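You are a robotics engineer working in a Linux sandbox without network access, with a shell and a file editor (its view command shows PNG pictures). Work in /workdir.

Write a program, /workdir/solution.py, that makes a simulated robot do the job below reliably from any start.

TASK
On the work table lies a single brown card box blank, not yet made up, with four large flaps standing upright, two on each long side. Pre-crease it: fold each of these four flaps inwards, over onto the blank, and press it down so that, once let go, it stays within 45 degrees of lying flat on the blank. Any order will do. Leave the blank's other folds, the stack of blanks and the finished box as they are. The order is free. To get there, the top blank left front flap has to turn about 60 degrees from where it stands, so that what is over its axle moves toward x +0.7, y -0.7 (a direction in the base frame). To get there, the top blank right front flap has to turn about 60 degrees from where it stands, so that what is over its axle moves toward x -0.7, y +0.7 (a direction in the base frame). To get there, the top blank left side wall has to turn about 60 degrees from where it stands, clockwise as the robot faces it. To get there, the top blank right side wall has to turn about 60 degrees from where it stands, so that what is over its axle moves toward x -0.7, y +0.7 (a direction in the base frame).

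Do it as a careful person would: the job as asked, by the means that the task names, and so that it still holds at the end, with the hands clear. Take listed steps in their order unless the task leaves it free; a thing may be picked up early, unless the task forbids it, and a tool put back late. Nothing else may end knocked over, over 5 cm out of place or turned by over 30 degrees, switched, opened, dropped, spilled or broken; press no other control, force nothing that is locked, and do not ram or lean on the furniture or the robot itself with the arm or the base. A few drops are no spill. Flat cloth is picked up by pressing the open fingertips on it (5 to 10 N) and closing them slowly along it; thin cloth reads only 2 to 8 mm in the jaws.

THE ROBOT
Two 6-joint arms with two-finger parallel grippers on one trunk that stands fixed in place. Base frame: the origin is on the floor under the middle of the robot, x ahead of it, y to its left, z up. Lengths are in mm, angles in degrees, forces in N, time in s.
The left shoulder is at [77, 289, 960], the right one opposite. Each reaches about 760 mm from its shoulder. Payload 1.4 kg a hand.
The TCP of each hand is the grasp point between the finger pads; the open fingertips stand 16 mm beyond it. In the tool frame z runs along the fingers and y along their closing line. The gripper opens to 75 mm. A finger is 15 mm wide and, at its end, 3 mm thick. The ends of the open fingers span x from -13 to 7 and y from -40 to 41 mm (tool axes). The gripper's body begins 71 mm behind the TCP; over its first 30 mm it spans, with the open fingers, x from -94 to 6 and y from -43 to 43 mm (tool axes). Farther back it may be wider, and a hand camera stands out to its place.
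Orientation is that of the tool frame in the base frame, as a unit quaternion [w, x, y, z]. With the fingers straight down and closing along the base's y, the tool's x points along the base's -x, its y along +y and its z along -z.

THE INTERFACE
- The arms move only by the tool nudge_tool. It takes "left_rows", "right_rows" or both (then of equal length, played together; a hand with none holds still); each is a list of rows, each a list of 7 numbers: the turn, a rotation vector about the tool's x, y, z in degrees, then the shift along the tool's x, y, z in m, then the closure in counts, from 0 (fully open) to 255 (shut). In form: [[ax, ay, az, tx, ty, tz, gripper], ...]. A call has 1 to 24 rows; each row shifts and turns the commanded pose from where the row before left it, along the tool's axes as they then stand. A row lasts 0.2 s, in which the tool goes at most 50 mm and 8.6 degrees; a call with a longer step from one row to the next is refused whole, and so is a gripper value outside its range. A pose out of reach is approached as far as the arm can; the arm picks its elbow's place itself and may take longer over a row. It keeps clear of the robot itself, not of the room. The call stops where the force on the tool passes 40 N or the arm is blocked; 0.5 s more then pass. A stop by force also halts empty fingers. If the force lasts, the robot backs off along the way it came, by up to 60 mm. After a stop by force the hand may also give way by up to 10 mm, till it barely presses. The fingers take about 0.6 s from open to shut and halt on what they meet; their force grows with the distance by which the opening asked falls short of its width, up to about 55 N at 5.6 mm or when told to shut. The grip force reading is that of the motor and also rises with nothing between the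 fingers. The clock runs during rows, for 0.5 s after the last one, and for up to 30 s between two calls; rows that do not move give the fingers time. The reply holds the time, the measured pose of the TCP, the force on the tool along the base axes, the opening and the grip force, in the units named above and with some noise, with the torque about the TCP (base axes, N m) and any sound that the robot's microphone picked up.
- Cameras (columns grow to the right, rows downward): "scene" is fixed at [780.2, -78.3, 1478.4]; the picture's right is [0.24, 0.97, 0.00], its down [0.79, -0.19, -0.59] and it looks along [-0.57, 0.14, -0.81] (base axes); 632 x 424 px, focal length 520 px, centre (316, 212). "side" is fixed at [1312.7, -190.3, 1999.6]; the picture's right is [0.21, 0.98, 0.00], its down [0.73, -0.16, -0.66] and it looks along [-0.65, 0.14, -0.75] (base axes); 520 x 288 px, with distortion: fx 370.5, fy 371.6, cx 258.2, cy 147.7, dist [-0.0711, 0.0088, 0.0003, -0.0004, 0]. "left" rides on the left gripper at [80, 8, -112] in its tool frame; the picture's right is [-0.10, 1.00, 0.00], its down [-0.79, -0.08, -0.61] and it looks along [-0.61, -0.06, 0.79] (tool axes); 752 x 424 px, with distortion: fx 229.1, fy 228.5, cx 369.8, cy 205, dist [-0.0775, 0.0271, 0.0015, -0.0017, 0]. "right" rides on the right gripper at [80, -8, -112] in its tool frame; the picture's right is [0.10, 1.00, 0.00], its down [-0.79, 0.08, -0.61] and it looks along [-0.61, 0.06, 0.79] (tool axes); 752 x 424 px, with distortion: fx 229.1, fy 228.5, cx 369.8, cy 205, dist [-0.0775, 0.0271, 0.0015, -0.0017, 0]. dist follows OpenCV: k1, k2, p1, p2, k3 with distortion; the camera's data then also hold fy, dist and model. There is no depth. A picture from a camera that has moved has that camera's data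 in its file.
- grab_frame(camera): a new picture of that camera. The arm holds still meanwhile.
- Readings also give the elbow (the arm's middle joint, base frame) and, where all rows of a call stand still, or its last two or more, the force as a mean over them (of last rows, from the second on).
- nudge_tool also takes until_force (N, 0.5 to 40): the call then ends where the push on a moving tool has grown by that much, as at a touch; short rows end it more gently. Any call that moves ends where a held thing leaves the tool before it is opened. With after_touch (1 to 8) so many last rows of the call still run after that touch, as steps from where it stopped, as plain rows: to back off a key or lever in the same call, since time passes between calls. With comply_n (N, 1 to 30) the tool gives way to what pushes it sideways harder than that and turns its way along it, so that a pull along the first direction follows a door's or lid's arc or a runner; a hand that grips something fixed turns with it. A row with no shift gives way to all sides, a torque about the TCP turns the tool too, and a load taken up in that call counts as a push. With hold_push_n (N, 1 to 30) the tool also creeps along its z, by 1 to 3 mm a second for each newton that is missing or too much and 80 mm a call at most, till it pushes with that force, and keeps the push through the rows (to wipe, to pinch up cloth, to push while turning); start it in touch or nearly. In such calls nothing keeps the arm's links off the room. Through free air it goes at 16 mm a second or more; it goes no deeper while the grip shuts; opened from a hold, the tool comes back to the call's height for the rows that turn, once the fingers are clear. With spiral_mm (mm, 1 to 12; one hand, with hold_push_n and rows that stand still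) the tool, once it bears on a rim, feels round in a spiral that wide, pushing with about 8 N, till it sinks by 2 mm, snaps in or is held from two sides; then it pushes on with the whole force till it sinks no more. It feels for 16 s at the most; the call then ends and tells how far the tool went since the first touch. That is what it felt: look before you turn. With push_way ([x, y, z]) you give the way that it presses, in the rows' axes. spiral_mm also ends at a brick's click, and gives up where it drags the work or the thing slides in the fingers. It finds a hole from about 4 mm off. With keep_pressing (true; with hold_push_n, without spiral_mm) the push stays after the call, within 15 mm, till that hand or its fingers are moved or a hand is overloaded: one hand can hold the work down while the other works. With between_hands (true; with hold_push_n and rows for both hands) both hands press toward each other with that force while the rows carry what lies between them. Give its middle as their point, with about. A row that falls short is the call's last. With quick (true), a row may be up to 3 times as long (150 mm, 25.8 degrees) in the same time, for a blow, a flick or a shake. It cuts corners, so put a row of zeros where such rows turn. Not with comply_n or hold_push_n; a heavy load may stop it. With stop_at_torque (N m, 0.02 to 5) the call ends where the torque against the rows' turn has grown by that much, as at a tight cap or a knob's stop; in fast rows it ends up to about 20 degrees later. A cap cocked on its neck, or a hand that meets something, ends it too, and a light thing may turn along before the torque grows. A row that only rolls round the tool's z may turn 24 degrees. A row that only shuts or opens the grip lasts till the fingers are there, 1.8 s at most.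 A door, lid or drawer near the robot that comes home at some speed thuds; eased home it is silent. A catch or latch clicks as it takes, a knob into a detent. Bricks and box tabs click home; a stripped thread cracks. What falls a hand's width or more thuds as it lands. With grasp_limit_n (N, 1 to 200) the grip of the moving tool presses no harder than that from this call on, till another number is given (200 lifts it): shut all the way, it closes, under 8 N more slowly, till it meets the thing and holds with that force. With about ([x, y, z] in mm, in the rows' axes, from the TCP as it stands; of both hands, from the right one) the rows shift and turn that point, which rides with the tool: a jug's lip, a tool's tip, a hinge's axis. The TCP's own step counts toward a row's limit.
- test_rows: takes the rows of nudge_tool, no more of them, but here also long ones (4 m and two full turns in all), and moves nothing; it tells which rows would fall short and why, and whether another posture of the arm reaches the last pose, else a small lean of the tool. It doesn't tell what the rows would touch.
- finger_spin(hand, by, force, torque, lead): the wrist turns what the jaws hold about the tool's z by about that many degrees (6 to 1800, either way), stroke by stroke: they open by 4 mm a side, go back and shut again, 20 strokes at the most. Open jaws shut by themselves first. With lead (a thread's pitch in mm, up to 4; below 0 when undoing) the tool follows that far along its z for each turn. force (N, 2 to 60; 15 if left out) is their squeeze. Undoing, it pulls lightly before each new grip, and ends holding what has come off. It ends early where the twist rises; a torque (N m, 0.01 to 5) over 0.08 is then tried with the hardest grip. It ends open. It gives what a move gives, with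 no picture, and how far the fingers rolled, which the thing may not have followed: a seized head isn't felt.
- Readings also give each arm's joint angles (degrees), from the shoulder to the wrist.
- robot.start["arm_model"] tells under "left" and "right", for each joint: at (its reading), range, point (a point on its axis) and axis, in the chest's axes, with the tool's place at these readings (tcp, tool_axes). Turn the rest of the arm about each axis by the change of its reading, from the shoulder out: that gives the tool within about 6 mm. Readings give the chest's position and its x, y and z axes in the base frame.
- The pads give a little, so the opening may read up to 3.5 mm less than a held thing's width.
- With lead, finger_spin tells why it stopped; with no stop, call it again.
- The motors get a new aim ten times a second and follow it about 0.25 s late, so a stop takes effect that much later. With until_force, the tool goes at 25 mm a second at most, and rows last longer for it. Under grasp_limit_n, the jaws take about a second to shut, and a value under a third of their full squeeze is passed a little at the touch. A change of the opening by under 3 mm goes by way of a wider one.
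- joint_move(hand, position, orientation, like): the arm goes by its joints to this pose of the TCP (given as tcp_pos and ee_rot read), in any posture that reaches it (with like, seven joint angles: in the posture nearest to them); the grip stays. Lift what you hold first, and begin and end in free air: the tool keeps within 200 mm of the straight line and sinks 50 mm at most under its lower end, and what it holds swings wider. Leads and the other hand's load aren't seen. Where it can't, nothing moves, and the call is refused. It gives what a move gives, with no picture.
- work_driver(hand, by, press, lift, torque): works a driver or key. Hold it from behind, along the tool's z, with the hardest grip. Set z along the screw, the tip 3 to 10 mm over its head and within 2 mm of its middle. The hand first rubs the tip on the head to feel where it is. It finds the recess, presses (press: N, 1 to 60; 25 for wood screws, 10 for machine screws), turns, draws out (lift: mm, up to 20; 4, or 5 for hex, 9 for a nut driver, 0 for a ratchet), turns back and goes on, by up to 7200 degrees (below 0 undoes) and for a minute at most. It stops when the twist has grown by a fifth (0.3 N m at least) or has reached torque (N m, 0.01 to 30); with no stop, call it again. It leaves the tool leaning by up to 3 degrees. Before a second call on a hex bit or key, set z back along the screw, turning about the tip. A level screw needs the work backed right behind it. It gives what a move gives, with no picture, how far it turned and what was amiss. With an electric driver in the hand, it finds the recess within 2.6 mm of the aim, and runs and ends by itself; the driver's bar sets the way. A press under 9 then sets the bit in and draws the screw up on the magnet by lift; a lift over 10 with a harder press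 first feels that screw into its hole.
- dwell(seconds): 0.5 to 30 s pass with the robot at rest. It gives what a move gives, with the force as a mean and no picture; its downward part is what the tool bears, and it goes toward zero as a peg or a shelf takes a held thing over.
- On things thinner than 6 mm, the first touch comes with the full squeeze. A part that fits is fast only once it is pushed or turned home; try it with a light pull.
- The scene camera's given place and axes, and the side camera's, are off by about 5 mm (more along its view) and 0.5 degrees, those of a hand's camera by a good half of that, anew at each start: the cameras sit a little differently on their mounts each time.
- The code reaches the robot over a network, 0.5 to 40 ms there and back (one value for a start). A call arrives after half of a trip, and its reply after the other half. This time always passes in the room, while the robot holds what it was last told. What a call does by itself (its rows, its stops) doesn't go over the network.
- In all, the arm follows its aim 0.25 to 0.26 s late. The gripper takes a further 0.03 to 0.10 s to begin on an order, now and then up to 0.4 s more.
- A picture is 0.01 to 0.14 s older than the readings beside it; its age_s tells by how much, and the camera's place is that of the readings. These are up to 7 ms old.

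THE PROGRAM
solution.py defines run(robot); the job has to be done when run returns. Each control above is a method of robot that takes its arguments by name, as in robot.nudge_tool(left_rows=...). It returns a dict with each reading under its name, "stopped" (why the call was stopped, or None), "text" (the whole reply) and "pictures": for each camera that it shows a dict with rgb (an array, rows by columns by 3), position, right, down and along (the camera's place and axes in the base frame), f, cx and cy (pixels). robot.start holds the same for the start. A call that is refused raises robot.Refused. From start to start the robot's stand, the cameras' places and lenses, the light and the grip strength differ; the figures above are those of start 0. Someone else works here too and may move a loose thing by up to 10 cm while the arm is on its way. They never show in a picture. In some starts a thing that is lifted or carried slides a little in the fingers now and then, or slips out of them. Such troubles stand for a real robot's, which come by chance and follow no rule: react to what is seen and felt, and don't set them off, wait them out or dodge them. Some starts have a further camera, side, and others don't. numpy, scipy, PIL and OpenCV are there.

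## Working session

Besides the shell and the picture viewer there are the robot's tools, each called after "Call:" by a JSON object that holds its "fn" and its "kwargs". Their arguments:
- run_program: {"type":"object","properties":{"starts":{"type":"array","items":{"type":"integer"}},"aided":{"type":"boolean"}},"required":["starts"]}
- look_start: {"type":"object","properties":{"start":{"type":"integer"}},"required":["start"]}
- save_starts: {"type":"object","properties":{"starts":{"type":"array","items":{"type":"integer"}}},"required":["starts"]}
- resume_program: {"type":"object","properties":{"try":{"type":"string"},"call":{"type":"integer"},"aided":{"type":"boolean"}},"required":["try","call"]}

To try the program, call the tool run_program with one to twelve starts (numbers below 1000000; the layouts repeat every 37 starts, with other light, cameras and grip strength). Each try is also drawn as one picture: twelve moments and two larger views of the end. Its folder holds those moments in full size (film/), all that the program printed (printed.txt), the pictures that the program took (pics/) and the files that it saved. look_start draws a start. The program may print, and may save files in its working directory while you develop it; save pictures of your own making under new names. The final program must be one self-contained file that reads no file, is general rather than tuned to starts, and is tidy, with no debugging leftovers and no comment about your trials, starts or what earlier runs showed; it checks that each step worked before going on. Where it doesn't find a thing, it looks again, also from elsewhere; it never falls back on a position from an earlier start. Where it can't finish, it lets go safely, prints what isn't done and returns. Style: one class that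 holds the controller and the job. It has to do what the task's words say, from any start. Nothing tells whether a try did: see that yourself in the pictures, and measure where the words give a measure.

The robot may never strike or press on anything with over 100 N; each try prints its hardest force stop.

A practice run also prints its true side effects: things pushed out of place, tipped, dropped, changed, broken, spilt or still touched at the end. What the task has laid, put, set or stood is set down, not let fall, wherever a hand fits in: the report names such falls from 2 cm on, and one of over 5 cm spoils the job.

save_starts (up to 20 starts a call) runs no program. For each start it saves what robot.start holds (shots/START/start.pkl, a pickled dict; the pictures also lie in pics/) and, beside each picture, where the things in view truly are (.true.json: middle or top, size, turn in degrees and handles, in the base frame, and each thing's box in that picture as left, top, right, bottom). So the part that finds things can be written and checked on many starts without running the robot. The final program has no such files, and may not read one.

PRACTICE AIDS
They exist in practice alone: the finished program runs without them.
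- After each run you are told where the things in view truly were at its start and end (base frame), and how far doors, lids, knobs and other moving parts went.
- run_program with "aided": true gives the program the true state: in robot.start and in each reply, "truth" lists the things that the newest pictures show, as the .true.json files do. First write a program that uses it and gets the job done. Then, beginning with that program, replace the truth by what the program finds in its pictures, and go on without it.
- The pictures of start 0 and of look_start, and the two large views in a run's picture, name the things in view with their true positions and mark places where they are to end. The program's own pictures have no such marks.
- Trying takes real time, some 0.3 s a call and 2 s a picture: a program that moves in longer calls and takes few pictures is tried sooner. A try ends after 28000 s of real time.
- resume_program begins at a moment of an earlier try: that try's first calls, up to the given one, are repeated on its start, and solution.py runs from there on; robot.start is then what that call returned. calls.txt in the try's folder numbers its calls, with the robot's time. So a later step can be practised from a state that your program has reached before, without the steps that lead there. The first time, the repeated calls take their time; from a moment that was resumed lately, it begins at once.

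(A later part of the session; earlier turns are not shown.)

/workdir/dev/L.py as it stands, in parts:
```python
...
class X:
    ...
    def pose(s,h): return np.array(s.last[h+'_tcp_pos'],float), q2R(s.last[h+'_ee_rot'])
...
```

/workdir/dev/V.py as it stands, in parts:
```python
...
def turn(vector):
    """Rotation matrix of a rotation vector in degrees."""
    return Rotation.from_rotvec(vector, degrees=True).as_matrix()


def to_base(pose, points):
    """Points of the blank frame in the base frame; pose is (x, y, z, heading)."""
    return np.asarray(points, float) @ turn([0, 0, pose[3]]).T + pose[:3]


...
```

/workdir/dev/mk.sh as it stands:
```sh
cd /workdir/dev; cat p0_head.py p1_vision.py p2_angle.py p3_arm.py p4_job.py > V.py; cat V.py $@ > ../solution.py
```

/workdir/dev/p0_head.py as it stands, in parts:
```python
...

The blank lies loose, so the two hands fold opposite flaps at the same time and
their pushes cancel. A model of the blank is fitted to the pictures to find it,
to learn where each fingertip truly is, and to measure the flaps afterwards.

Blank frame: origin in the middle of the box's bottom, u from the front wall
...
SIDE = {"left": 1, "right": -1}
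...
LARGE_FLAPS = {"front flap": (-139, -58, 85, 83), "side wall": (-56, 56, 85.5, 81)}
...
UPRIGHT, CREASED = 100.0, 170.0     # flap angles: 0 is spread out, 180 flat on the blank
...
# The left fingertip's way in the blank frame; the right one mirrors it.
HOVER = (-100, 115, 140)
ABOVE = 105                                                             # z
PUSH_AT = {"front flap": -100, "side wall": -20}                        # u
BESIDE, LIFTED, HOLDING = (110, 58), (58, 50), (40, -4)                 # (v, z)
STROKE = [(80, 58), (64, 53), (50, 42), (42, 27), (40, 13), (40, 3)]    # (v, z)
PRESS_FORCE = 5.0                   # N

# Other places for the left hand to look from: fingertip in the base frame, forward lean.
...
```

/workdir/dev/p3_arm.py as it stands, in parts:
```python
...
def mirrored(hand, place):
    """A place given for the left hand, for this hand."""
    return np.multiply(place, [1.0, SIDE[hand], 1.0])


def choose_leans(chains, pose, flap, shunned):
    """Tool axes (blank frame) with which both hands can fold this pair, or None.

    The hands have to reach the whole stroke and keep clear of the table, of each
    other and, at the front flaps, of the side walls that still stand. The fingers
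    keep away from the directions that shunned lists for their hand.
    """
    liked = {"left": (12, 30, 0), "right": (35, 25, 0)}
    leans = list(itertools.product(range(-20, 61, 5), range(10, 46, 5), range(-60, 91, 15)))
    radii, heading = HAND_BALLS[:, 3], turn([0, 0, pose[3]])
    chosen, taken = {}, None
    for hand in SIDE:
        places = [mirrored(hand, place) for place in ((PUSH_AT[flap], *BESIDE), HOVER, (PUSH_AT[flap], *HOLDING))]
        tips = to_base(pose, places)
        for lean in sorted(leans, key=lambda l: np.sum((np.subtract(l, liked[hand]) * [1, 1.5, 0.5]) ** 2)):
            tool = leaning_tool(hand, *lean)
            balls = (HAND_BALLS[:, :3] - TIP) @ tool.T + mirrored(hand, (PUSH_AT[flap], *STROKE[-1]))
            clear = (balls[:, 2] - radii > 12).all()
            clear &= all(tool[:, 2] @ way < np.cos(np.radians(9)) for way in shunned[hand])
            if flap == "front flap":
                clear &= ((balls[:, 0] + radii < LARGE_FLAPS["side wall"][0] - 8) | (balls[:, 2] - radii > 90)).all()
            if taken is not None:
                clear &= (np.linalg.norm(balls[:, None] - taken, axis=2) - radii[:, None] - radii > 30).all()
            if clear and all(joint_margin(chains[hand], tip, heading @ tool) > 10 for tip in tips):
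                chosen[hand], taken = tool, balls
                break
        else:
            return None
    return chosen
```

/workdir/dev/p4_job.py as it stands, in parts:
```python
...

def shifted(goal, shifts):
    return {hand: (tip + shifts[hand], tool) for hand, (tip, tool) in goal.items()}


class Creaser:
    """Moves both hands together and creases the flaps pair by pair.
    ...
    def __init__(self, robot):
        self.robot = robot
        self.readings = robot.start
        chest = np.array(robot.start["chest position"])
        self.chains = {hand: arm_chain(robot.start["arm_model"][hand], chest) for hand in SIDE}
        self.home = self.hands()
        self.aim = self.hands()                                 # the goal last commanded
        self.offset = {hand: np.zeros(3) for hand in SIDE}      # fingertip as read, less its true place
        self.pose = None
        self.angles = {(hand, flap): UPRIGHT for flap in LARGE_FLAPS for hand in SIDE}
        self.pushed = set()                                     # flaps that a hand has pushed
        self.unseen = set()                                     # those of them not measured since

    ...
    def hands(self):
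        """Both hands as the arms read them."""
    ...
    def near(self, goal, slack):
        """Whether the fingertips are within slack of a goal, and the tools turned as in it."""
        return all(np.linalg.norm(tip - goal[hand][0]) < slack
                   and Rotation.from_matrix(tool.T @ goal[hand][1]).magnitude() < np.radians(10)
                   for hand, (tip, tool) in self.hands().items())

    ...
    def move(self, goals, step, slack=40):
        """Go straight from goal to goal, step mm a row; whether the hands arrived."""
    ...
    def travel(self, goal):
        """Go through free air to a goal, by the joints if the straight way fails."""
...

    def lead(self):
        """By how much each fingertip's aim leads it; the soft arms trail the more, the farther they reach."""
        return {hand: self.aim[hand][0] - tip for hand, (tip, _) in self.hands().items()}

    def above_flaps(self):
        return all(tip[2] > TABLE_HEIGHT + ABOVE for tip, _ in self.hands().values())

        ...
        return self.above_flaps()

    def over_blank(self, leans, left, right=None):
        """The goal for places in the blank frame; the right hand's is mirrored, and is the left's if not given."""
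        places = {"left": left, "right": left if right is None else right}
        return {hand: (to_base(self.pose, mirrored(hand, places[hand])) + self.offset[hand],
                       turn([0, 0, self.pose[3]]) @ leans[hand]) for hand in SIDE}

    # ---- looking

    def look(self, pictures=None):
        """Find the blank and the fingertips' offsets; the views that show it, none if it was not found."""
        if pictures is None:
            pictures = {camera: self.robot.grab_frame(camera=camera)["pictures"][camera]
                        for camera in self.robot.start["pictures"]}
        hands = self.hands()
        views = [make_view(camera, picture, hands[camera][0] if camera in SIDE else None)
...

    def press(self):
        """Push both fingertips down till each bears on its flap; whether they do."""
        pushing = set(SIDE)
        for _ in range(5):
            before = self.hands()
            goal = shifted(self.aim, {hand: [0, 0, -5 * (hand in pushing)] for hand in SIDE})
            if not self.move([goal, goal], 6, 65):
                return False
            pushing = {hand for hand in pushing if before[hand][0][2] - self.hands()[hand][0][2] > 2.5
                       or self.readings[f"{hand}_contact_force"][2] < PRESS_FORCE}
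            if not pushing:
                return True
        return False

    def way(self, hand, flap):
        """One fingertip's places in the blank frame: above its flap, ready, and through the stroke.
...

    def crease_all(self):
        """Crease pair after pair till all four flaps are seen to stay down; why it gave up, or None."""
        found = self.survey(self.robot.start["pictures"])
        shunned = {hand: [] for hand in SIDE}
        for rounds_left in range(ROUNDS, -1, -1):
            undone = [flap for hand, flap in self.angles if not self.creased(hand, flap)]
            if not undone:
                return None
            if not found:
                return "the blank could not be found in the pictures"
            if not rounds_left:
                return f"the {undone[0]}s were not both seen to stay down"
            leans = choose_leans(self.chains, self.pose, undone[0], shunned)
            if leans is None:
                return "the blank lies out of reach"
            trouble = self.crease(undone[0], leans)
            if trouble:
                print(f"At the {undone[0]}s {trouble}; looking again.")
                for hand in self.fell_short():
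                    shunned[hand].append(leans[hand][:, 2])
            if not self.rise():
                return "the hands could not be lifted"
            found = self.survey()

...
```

```bash
cd /workdir; grep -v '^$' runs/014_start9/printed.txt | grep -v LOOK | cut -c1-150 | head -62;  grep -v '^$' runs/014_start11/printed.txt | grep -E "SPOIL|SURVEY|At the|Done|NOT|Gave" | cut -c1-150
```

```text
SURVEY True [100. 100. 100. 100.] set()
 mv 8 l [-99. 116. 138.] lag 3 Fz -1 r [-101. -113.  142.] lag 3 Fz 1 [516.  49. 760.  45.] [100. 100. 100. 100.]
 mv 15 l [-100.  109.   62.] lag 5 Fz 3 r [ -99. -111.   63.] lag 5 Fz 2 [516.  49. 760.  45.] [100. 100. 100. 100.]
 mv 15 l [-100.  110.   58.] lag 4 Fz 2 r [-100. -110.   59.] lag 6 Fz 1 [516.  49. 760.  45.] [100. 100. 100. 100.]
SPOIL {'left': 6, 'right': 6}
 mv 24 l [-99.  41.  10.] lag 11 Fz 6 r [-95. -40.  15.] lag 19 Fz 6 [514.  52. 760.  44.] [176. 176. 100. 100.]
 mv 26 l [-98.  65.  49.] lag 4 Fz -2 r [-104.  -60.   46.] lag 10 Fz -2 [513.  51. 760.  44.] [169. 169. 100. 100.]
 mv 28 l [-99. 114. 137.] lag 3 Fz -1 r [-100. -113.  136.] lag 4 Fz -1 [513.  51. 760.  44.] [169. 169. 100. 100.]
SURVEY True [170. 168. 100. 100.] set()
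 mv 36 l [-21. 109.  62.] lag 5 Fz 3 r [ -18. -111.   67.] lag 9 Fz 1 [513.  51. 760.  44.] [169. 169. 100. 100.]
 mv 37 l [-20. 109.  58.] lag 5 Fz 2 r [ -20. -110.   58.] lag 9 Fz 1 [513.  51. 760.  44.] [169. 169. 100. 100.]
SPOIL {'left': 1, 'right': 4}
 mv 44 l [-19.  84.  54.] lag 2 Fz 0 r [-22. -44.  21.] lag 4 Fz 0 [484.  84. 760.  36.] [169. 169. 132. 105.]
 mv 45 l [-20. 105. 100.] lag 4 Fz -2 r [-25. -63.  57.] lag 13 Fz -2 [483.  85. 760.  36.] [169. 169. 125. 100.]
 mv 48 l [-100.  117.  134.] lag 6 Fz -2 r [ -99. -114.  133.] lag 7 Fz -1 [483.  85. 760.  36.] [169. 169. 125. 100.]
SURVEY True [170. 171. 126. 100.] set()
 mv 52 l [-100.  111.  141.] lag 4 Fz 1 r [-101. -115.  135.] lag 5 Fz -0 [483.  85. 760.  36.] [169. 169. 125. 100.]
 mv 59 l [-20. 109.  62.] lag 4 Fz 3 r [ -20. -110.   65.] lag 7 Fz 1 [483.  85. 760.  36.] [169. 169. 125. 100.]
 mv 60 l [-20. 110.  57.] lag 3 Fz 2 r [ -20. -109.   59.] lag 8 Fz 2 [483.  85. 760.  36.] [169. 169. 125. 100.]
SPOIL {'left': 6, 'right': 6}
 mv 66 l [-19.  41.   6.] lag 6 Fz 3 r [-17. -42.   7.] lag 12 Fz 4 [458. 128. 760.  27.] [169. 169. 171. 101.]
 mv 68 l [-19.  64.  53.] lag 4 Fz -2 r [-25. -63.  37.] lag 13 Fz -4 [453. 130. 760.  26.] [169. 169. 168. 100.]
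 mv 71 l [-99. 112. 140.] lag 3 Fz -0 r [ -98. -115.  135.] lag 5 Fz 0 [453. 130. 760.  26.] [169. 169. 168. 100.]
SURVEY True [171. 171. 170. 100.] set()
 mv 76 l [-98. 112. 142.] lag 4 Fz 0 r [-101. -116.  135.] lag 5 Fz -1 [453. 130. 760.  26.] [169. 169. 168. 100.]
 mv 82 l [-20.  39.  63.] lag 5 Fz 3 r [ -20. -110.   63.] lag 5 Fz 4 [453. 130. 760.  26.] [169. 169. 168. 100.]
 mv 83 l [-19.  39.  57.] lag 4 Fz 3 r [ -20. -109.   58.] lag 5 Fz 2 [453. 130. 760.  26.] [169. 169. 168. 100.]
 mv 92 l [-13.  33.   6.] lag 18 Fz 7 r [-18. -39.  10.] lag 12 Fz 3 [462. 127. 760.  26.] [169. 169. 176. 176.]
 mv 93 l [-13.  33.   6.] lag 23 Fz 11 r [-14. -38.  10.] lag 18 Fz 5 [463. 127. 760.  26.] [169. 169. 176. 176.]
 mv 94 l [-13.  33.   6.] lag 23 Fz 11 r [-10. -37.  10.] lag 24 Fz 5 [463. 127. 760.  26.] [169. 169. 176. 176.]
 mv 98 l [-98. 113. 142.] lag 3 Fz 0 r [ -98. -114.  135.] lag 5 Fz -1 [460. 126. 760.  26.] [169. 169. 169. 169.]
SURVEY True [171. 168. 170. 168.] set()
 mv 106 l [-137.   75.  211.] lag 2 Fz -4 r [-262. -183.  201.] lag 4 Fz -1 [460. 126. 760.  26.] [169. 169. 169. 169.]
Done: the left front flap stays 9 degrees off flat.
Done: the right front flap stays 12 degrees off flat.
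Done: the left side wall stays 10 degrees off flat.
Done: the right side wall stays 12 degrees off flat.
SURVEY True [100. 100. 100. 100.] set()
SPOIL {'left': 3, 'right': 3}
SURVEY True [117. 126. 100. 100.] set()
SPOIL {'left': 6, 'right': 3}
SURVEY True [170. 135. 100. 100.] set()
SURVEY True [171. 168. 100. 100.] set()
SPOIL {'left': 1, 'right': 6}
SURVEY True [171. 168. 100. 168.] set()
SPOIL {'left': 3, 'right': 6}
SURVEY True [170. 168. 124. 170.] set()
SURVEY True [171. 168. 170. 168.] set()
Done: the left front flap stays 9 degrees off flat.
Done: the right front flap stays 12 degrees off flat.
Done: the left side wall stays 10 degrees off flat.
Done: the right side wall stays 12 degrees off flat.
```

```bash
cd /workdir/dev; cp p4_job.py p4_symmetric.bak; python3 - <<'E'
p=open('p0_head.py').read()
p=p.replace("""The blank lies loose, so the two hands fold opposite flaps at the same time and
their pushes cancel. A model of the blank is fitted to the pictures to find it,
to learn where each fingertip truly is, and to measure the flaps afterwards.
""","""The blank lies loose and would slide, so the hands work on two opposite flaps together:
one fingertip backs the foot of its flap while the other hand folds, and that hand then
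keeps the blank pressed down while the second flap is folded. A model of the blank is
fitted to the pictures to find it, to learn where each fingertip truly is, and to
measure the flaps afterwards.
""")
a=p.index("HOVER = "); b=p.index("PRESS_FORCE")
p=p[:a]+'''HOVER = (-100, 115, 140)
PUSH_AT = {"front flap": -100, "side wall": -20}                        # u
BESIDE = 110                                                            # v, clear of an upright flap
ABOVE = 105                                                             # z, clear of an upright flap
BACKSTOP, LIFTED = (90, 22), (58, 50)                                   # (v, z)
STROKE = [(80, 58), (64, 53), (50, 42), (42, 27), (40, 13), (40, 3)]    # (v, z)
'''+p[b:]
open('p0_head.py','w').write(p)
p=open('p3_arm.py').read()
p=p.replace("""        places = [mirrored(hand, place) for place in ((PUSH_AT[flap], *BESIDE), HOVER, (PUSH_AT[flap], *HOLDING))]
        tips = to_base(pose, places)
""","""        tips = to_base(pose, mirrored(hand, places))
""")
p=p.replace("    chosen, taken = {}, None\n","""    places = [(PUSH_AT[flap], *place) for place in (STROKE[-1], (BESIDE, BACKSTOP[1]), (BESIDE, ABOVE))] + [HOVER]
    chosen, taken = {}, None
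""")
p=p.replace("mirrored(hand, (PUSH_AT[flap], *STROKE[-1]))","mirrored(hand, places[0])")
open('p3_arm.py','w').write(p)

p=open('p4_job.py').read()
p=p.replace('''def shifted(goal, shifts):
    return {hand: (tip + shifts[hand], tool) for hand, (tip, tool) in goal.items()}


''','')
a=p.index("    def lead("); b=p.index("    def above_flaps(")
p=p[:a]+'''    def shifted(self, shifts):
        """The present aim with some hands shifted."""
        return {hand: (tip + shifts.get(hand, 0), tool) for hand, (tip, tool) in self.aim.items()}

    def trailing(self):
        """By how much each fingertip trails its aim; the soft arms do so the more, the farther they reach."""
        return {hand: self.aim[hand][0] - tip for hand, (tip, _) in self.hands().items()}

'''+p[b:]
a=p.index("    def over_blank("); b=p.index("    # ---- looking")
p=p[:a]+'''    def over_blank(self, places, lead=None):
        """The present aim with some hands taken to places in the blank frame, and led by so much."""
        heading = turn([0, 0, self.pose[3]])
        return self.aim | {hand: (to_base(self.pose, mirrored(hand, place)) + self.offset[hand]
                                  + (lead[hand] if lead else 0), heading @ self.leans[hand])
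                           for hand, place in places.items()}

'''+p[b:]
p=p.replace("        self.pose = None\n","        self.pose = None                                        # of the blank\n        self.leans = None                                       # tool axes for the pair of flaps in hand\n")
a=p.index("    def press("); b=p.index("    def crease_all(")
p=p[:a]+'''    def press(self, hand):
        """Push a fingertip down till it sinks no more and bears on the flap; whether it does."""
        for _ in range(5):
            height = self.hands()[hand][0][2]
            if not self.move([self.shifted({hand: [0, 0, -5]})] * 2, 6, 70):
                return False
            if height - self.hands()[hand][0][2] < 2.5 and self.readings[f"{hand}_contact_force"][2] > PRESS_FORCE:
                return True
        return height - self.hands()[hand][0][2] < 2.5

    def fold(self, hand, flap, lead):
        """Fold one flap and keep it pressed down; whether the fingertip came to bear on it."""
        self.pushed.add((hand, flap))
        self.unseen.add((hand, flap))
        if not self.move([self.over_blank({hand: (PUSH_AT[flap], v, z)}, lead) for v, z in STROKE], 8, 70):
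            return False
        self.angles[hand, flap] = CREASED
        return self.press(hand)

    def crease(self, flap):
        """Fold and press one pair of opposite flaps; what went wrong, or None."""
        hover = dict.fromkeys(SIDE, HOVER)
        if not self.near(self.over_blank(hover), 25):
            if not self.travel(self.over_blank(hover)):
                return "the hands did not get over the blank"
            if not self.look() or not self.near(self.over_blank(hover), 45):
                return "the blank is no longer under the hands"

        # The flap that stands more upright is the better backstop, so it comes second.
        first, second = sorted(SIDE, key=lambda hand: -self.angles[hand, flap])
        u, length = PUSH_AT[flap], LARGE_FLAPS[flap][3]
        v = {hand: BESIDE + max(0, length * np.cos(np.radians(self.angles[hand, flap]))) for hand in SIDE}
        above, level, low = ({hand: (u, v[hand], z) for hand in SIDE} for z in (ABOVE, STROKE[0][1], BACKSTOP[1]))
        ready = {first: level[first], second: low[second]}
        if not (self.move([self.over_blank(above), self.over_blank(ready)], 12)
                and self.move([self.shifted(self.trailing())], 8)):
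            return "the hands did not get down beside the flaps"
        if not self.look() or not self.near(self.over_blank(ready), 22):
            return "the flaps are no longer between the hands"

        lead = self.trailing()
        if not self.move([self.over_blank(ready | {second: (u, *BACKSTOP)}, lead)], 8):
            return f"the {second} hand did not get to the foot of its flap"
        if not self.fold(first, flap, lead):
            return f"the {first} hand did not get its flap down"
        if not self.move([self.over_blank({second: way[second]}, lead) for way in (low, above, level)], 12, 70):
            return f"the {second} hand did not get up to fold"
        if not self.fold(second, flap, lead):
            return f"the {second} hand did not get its flap down"
        if not self.move([self.over_blank(dict.fromkeys(SIDE, (u, *LIFTED))), self.over_blank(hover)], 12):
            return "the hands did not get back up"
        return None

'''+p[b:]
p=p.replace("            leans = choose_leans(","            self.leans = choose_leans(").replace("            if leans is None:","            if self.leans is None:").replace("self.crease(undone[0], leans)","self.crease(undone[0])").replace("append(leans[hand][:, 2])","append(self.leans[hand][:, 2])")
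open('p4_job.py','w').write(p)
E
cat > p8_faulty.py <<'E'
class Faulty(Logged):
    """practice only: deliberate 10-12 mm errors in where the fingertips are believed to be, and cut-off strokes"""
    rng=np.random.default_rng(); tries={}; bias={}; cut={}
    def crease(s,flap):
        s.tries[flap]=s.tries.get(flap,0)+1
        s.bias={h:turn([0,0,45])@(s.rng.choice([-1,1],3)*ERR) for h in SIDE} if s.tries[flap]==1 else {}
        s.cut={h:int(s.rng.choice(CUTS)) for h in SIDE} if s.tries[flap]==1 else {}
        print('SPOIL',{h:b@turn([0,0,45]) for h,b in s.bias.items()},s.cut)
        return super().crease(flap)
    def over_blank(s,places,lead=None):
        g=super().over_blank(places,lead)
        return g|{h:(g[h][0]+s.bias.get(h,0),g[h][1]) for h in places if lead}
    def fold(s,hand,flap,lead):
        c=s.cut.get(hand,6)
        if c==6: return super().fold(hand,flap,lead)
        s.pushed.add((hand,flap)); s.unseen.add((hand,flap))
        s.move([s.over_blank({hand:(PUSH_AT[flap],v,z)},lead) for v,z in STROKE[:c]],8,70); return False
def run(robot):
    try: Faulty(robot).run()
    finally: print('\n'*3000)
ERR=np.array([10,10,10]); CUTS=[6]
E
sh mk.sh p9_log.py p8_faulty.py; python3 -c "import V"; sed -n '/^def choose_leans/,$p' p3_arm.py
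```

```text
def choose_leans(chains, pose, flap, shunned):
    """Tool axes (blank frame) with which both hands can fold this pair, or None.

    The hands have to reach the whole stroke and keep clear of the table, of each
    other and, at the front flaps, of the side walls that still stand. The fingers
    keep away from the directions that shunned lists for their hand.
    """
    liked = {"left": (12, 30, 0), "right": (35, 25, 0)}
    leans = list(itertools.product(range(-20, 61, 5), range(10, 46, 5), range(-60, 91, 15)))
    radii, heading = HAND_BALLS[:, 3], turn([0, 0, pose[3]])
    places = [(PUSH_AT[flap], *place) for place in (STROKE[-1], (BESIDE, BACKSTOP[1]), (BESIDE, ABOVE))] + [HOVER]
    chosen, taken = {}, None
    for hand in SIDE:
        tips = to_base(pose, mirrored(hand, places))
        for lean in sorted(leans, key=lambda l: np.sum((np.subtract(l, liked[hand]) * [1, 1.5, 0.5]) ** 2)):
            tool = leaning_tool(hand, *lean)
            balls = (HAND_BALLS[:, :3] - TIP) @ tool.T + mirrored(hand, places[0])
            clear = (balls[:, 2] - radii > 12).all()
            clear &= all(tool[:, 2] @ way < np.cos(np.radians(9)) for way in shunned[hand])
            if flap == "front flap":
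                clear &= ((balls[:, 0] + radii < LARGE_FLAPS["side wall"][0] - 8) | (balls[:, 2] - radii > 90)).all()
            if taken is not None:
                clear &= (np.linalg.norm(balls[:, None] - taken, axis=2) - radii[:, None] - radii > 30).all()
            if clear and all(joint_margin(chains[hand], tip, heading @ tool) > 10 for tip in tips):
                chosen[hand], taken = tool, balls
                break
        else:
            return None
    return chosen
```

Call:
{"fn": "run_program", "kwargs": {"starts": [9,12,1], "aided": true}}

```text
start 9: the program ran to its end; ended at 75 s after 42 calls; force stops 0; side effects: none; picture: runs/015_start9/film.png
truly, at the start (base frame, mm): top blank left front flap middle [392.0, 35.0, 801.0], turned to 99.8 degrees (shut 90.0, open 0.0); top blank right front flap middle [502.0, -75.0, 801.0], turned to 99.8 degrees (shut 90.0, open 0.0); top blank left side wall middle [460.0, 105.0, 800.0], turned to 99.9 degrees (shut 90.0, open 0.0); top blank right side wall middle [572.0, -6.0, 800.0], turned to 99.9 degrees (shut 90.0, open 0.0); top blank front wall middle [447.0, -20.0, 760.0], turned to 0.0 degrees (shut 90.0, open 0.0); top blank left back flap middle [516.0, 189.0, 770.0], turned to 35.9 degrees (shut 90.0, open 0.0); top blank middle [516.0, 49.0, 760.0], turned -45.0 degrees; top blank back wall middle [586.0, 119.0, 760.0], turned to -0.0 degrees (shut 90.0, open 0.0); top blank left lid flap middle [585.0, 261.0, 770.0], turned to 37.8 degrees (shut 90.0, open 0.0); top blank right back flap middle [656.0, 49.0, 769.0], turned to 28.9 degrees (shut 90.0, open 0.0); top blank lid middle [656.0, 190.0, 760.0], turned to -0.0 degrees (shut 90.0, open 0.0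); top blank left lip tab middle [640.0, 315.0, 770.0], turned to 36.2 degrees (shut 90.0, open 0.0)
truly, at the end (base frame, mm): top blank left front flap middle [427.0, -2.0, 768.0], turned to 169.5 degrees (shut 90.0, open 0.0); top blank right front flap middle [491.0, -62.0, 768.0], turned to 169.4 degrees (shut 90.0, open 0.0); top blank left side wall middle [493.0, 71.0, 768.0], turned to 169.0 degrees (shut 90.0, open 0.0); top blank right side wall middle [560.0, 7.0, 768.0], turned to 169.7 degrees (shut 90.0, open 0.0); top blank front wall middle [459.0, -32.0, 760.0], turned to 0.0 degrees (shut 90.0, open 0.0); top blank left back flap middle [523.0, 179.0, 770.0], turned to 36.1 degrees (shut 90.0, open 0.0); top blank middle [527.0, 39.0, 760.0], turned -44.0 degrees; top blank back wall middle [594.0, 111.0, 760.0], turned to -0.0 degrees (shut 90.0, open 0.0); top blank left lid flap middle [590.0, 253.0, 770.0], turned to 37.9 degrees (shut 90.0, open 0.0); top blank lid middle [663.0, 183.0, 760.0], turned to -0.0 degrees (shut 90.0, open 0.0); top blank right back flap middle [667.0, 42.0, 769.0], turned to 28.9 degrees (shut 90.0, open 0.0); top blank left lip tab middle [643.0, 308.0, 770.0], turned to 36.1 degrees (shut 90.0, open 0.0)
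truly, parts that move: top blank left front flap turns from 90 (shut) to 0 (open) degrees: 99.8 at the start, 99.8 to 176 on the way, 169.5 at the end; top blank right front flap turns from 90 (shut) to 0 (open) degrees: 99.8 at the start, 99.8 to 176 on the way, 169.4 at the end; top blank left side wall turns from 90 (shut) to 0 (open) degrees: 99.9 at the start, 99.9 to 176 on the way, 169 at the end; top blank right side wall turns from 90 (shut) to 0 (open) degrees: 99.9 at the start, 99.9 to 176 on the way, 169.7 at the end; top blank front wall turns from 90 (shut) to 0 (open) degrees: 0 at the start, 0 to 0.1 on the way, 0 at the end; top blank left back flap turns from 90 (shut) to 0 (open) degrees: 35.9 at the start, 35.9 to 36.1 on the way, 36.1 at the end; top blank back wall turns from 90 (shut) to 0 (open) degrees: -0 at the start, -0 to -0 on the way, -0 at the end; top blank left lid flap turns from 90 (shut) to 0 (open) degrees: 37.8 at the start, 37.8 to 37.9 on the way, 37.9 at the end

start 12: the program ran to its end; ended at 80 s after 46 calls; force stops 0; side effects: none; picture: runs/015_start12/film.png
truly, at the start (base frame, mm): top blank left front flap middle [392.0, 35.0, 801.0], turned to 99.8 degrees (shut 90.0, open 0.0); top blank right front flap middle [502.0, -75.0, 801.0], turned to 99.8 degrees (shut 90.0, open 0.0); top blank left side wall middle [460.0, 106.0, 800.0], turned to 99.9 degrees (shut 90.0, open 0.0); top blank right side wall middle [572.0, -6.0, 800.0], turned to 99.9 degrees (shut 90.0, open 0.0); top blank front wall middle [447.0, -20.0, 760.0], turned to 0.0 degrees (shut 90.0, open 0.0); top blank left back flap middle [516.0, 189.0, 770.0], turned to 35.9 degrees (shut 90.0, open 0.0);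 top blank middle [516.0, 50.0, 760.0], turned -45.0 degrees; top blank back wall middle [586.0, 119.0, 760.0], turned to -0.0 degrees (shut 90.0, open 0.0); top blank left lid flap middle [585.0, 262.0, 770.0], turned to 37.8 degrees (shut 90.0, open 0.0); top blank lid middle [656.0, 190.0, 760.0], turned to -0.0 degrees (shut 90.0, open 0.0); top blank right back flap middle [656.0, 49.0, 769.0], turned to 28.9 degrees (shut 90.0, open 0.0); top blank left lip tab middle [640.0, 315.0, 770.0], turned to 36.2 degrees (shut 90.0, open 0.0)
truly, at the end (base frame, mm): top blank left front flap middle [411.0, 18.0, 768.0], turned to 169.5 degrees (shut 90.0, open 0.0); top blank right front flap middle [471.0, -46.0, 768.0], turned to 169.4 degrees (shut 90.0, open 0.0); top blank left side wall middle [481.0, 87.0, 768.0], turned to 169.6 degrees (shut 90.0, open 0.0); top blank right side wall middle [544.0, 19.0, 768.0], turned to 169.6 degrees (shut 90.0, open 0.0); top blank front wall middle [441.0, -14.0, 760.0], turned to 0.0 degrees (shut 90.0, open 0.0); top blank left back flap middle [517.0, 192.0, 770.0], turned to 36.1 degrees (shut 90.0, open 0.0); top blank middle [513.0, 53.0, 760.0], turned -47.0 degrees; top blank back wall middle [585.0, 120.0, 760.0], turned to -0.0 degrees (shut 90.0, open 0.0); top blank left lid flap middle [588.0, 262.0, 770.0], turned to 37.9 degrees (shut 90.0, open 0.0); top blank right back flap middle [653.0, 48.0, 769.0], turned to 28.8 degrees (shut 90.0, open 0.0); top blank lid middle [657.0, 188.0, 760.0], turned to -0.0 degrees (shut 90.0, open 0.0)
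truly, parts that move: top blank left front flap turns from 90 (shut) to 0 (open) degrees: 99.8 at the start, 99.8 to 176 on the way, 169.5 at the end; top blank right front flap turns from 90 (shut) to 0 (open) degrees: 99.8 at the start, 99.8 to 176 on the way, 169.4 at the end; top blank left side wall turns from 90 (shut) to 0 (open) degrees: 99.9 at the start, 99.9 to 176 on the way, 169.6 at the end; top blank right side wall turns from 90 (shut) to 0 (open) degrees: 99.9 at the start, 99.9 to 176 on the way, 169.6 at the end; top blank front wall turns from 90 (shut) to 0 (open) degrees: 0 at the start, 0 to 0.1 on the way, 0 at the end; top blank left back flap turns from 90 (shut) to 0 (open) degrees: 35.9 at the start, 35.9 to 36.1 on the way, 36.1 at the end; top blank back wall turns from 90 (shut) to 0 (open) degrees: -0 at the start, -0 to -0 on the way, -0 at the end; top blank left lid flap turns from 90 (shut) to 0 (open) degrees: 37.8 at the start, 37.8 to 37.9 on the way, 37.9 at the end

start 1: the program ran to its end; ended at 79 s after 47 calls; force stops 0; side effects: none; picture: runs/015_start1/film.png
truly, at the start (base frame, mm): top blank left front flap middle [321.0, 106.0, 801.0], turned to 99.8 degrees (shut 90.0, open 0.0); top blank right front flap middle [431.0, -4.0, 801.0], turned to 99.8 degrees (shut 90.0, open 0.0); top blank left side wall middle [390.0, 176.0, 800.0], turned to 99.9 degrees (shut 90.0, open 0.0); top blank right side wall middle [501.0, 64.0, 800.0], turned to 99.9 degrees (shut 90.0, open 0.0); top blank front wall middle [376.0, 51.0, 760.0], turned to 0.0 degrees (shut 90.0, open 0.0); top blank middle [445.0, 120.0, 760.0], turned -45.0 degrees; top blank left back flap middle [446.0,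 260.0, 770.0], turned to 35.9 degrees (shut 90.0, open 0.0); top blank back wall middle [515.0, 190.0, 760.0], turned to -0.0 degrees (shut 90.0, open 0.0); top blank left lid flap middle [514.0, 332.0, 770.0], turned to 37.8 degrees (shut 90.0, open 0.0); top blank right back flap middle [586.0, 120.0, 769.0], turned to 28.9 degrees (shut 90.0, open 0.0); top blank lid middle [586.0, 261.0, 760.0], turned to -0.0 degrees (shut 90.0, open 0.0); top blank left lip tab middle [569.0, 386.0, 770.0], turned to 36.2 degrees (shut 90.0, open 0.0); top blank right lid flap middle [658.0, 188.0, 768.0], turned to 27.9 degrees (shut 90.0, open 0.0)
truly, at the end (base frame, mm): top blank left front flap middle [348.0, 84.0, 768.0], turned to 169.5 degrees (shut 90.0, open 0.0); top blank right front flap middle [409.0, 20.0, 768.0], turned to 169.4 degrees (shut 90.0, open 0.0); top blank left side wall middle [417.0, 154.0, 768.0], turned to 169.3 degrees (shut 90.0, open 0.0); top blank right side wall middle [481.0, 87.0, 768.0], turned to 169.4 degrees (shut 90.0, open 0.0); top blank front wall middle [379.0, 52.0, 760.0], turned to 0.0 degrees (shut 90.0, open 0.0); top blank middle [449.0, 120.0, 760.0], turned -46.0 degrees; top blank left back flap middle [453.0, 259.0, 770.0], turned to 36.1 degrees (shut 90.0, open 0.0); top blank back wall middle [520.0, 188.0, 760.0], turned to -0.0 degrees (shut 90.0, open 0.0); top blank left lid flap middle [522.0, 331.0, 770.0], turned to 37.9 degrees (shut 90.0, open 0.0); top blank right back flap middle [589.0, 117.0, 769.0], turned to 28.8 degrees (shut 90.0, open 0.0); top blank lid middle [592.0, 257.0, 760.0], turned to -0.0 degrees (shut 90.0, open 0.0); top blank left lip tab middle [578.0, 383.0, 770.0], turned to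 36.1 degrees (shut 90.0, open 0.0); top blank right lid flap middle [664.0, 183.0, 768.0], turned to 27.8 degrees (shut 90.0, open 0.0)
truly, parts that move: top blank left front flap turns from 90 (shut) to 0 (open) degrees: 99.8 at the start, 99.8 to 176 on the way, 169.5 at the end; top blank right front flap turns from 90 (shut) to 0 (open) degrees: 99.8 at the start, 99.8 to 176 on the way, 169.4 at the end; top blank left side wall turns from 90 (shut) to 0 (open) degrees: 99.9 at the start, 99.9 to 176 on the way, 169.3 at the end; top blank right side wall turns from 90 (shut) to 0 (open) degrees: 99.9 at the start, 99.9 to 176 on the way, 169.4 at the end; top blank front wall turns from 90 (shut) to 0 (open) degrees: 0 at the start, 0 to 0.1 on the way, 0 at the end; top blank left back flap turns from 90 (shut) to 0 (open) degrees: 35.9 at the start, 35.9 to 36.1 on the way, 36.1 at the end; top blank back wall turns from 90 (shut) to 0 (open) degrees: -0 at the start, -0 to -0 on the way, -0 at the end; top blank left lid flap turns from 90 (shut) to 0 (open) degrees: 37.8 at the start, 37.8 to 37.9 on the way, 37.9 at the end
```

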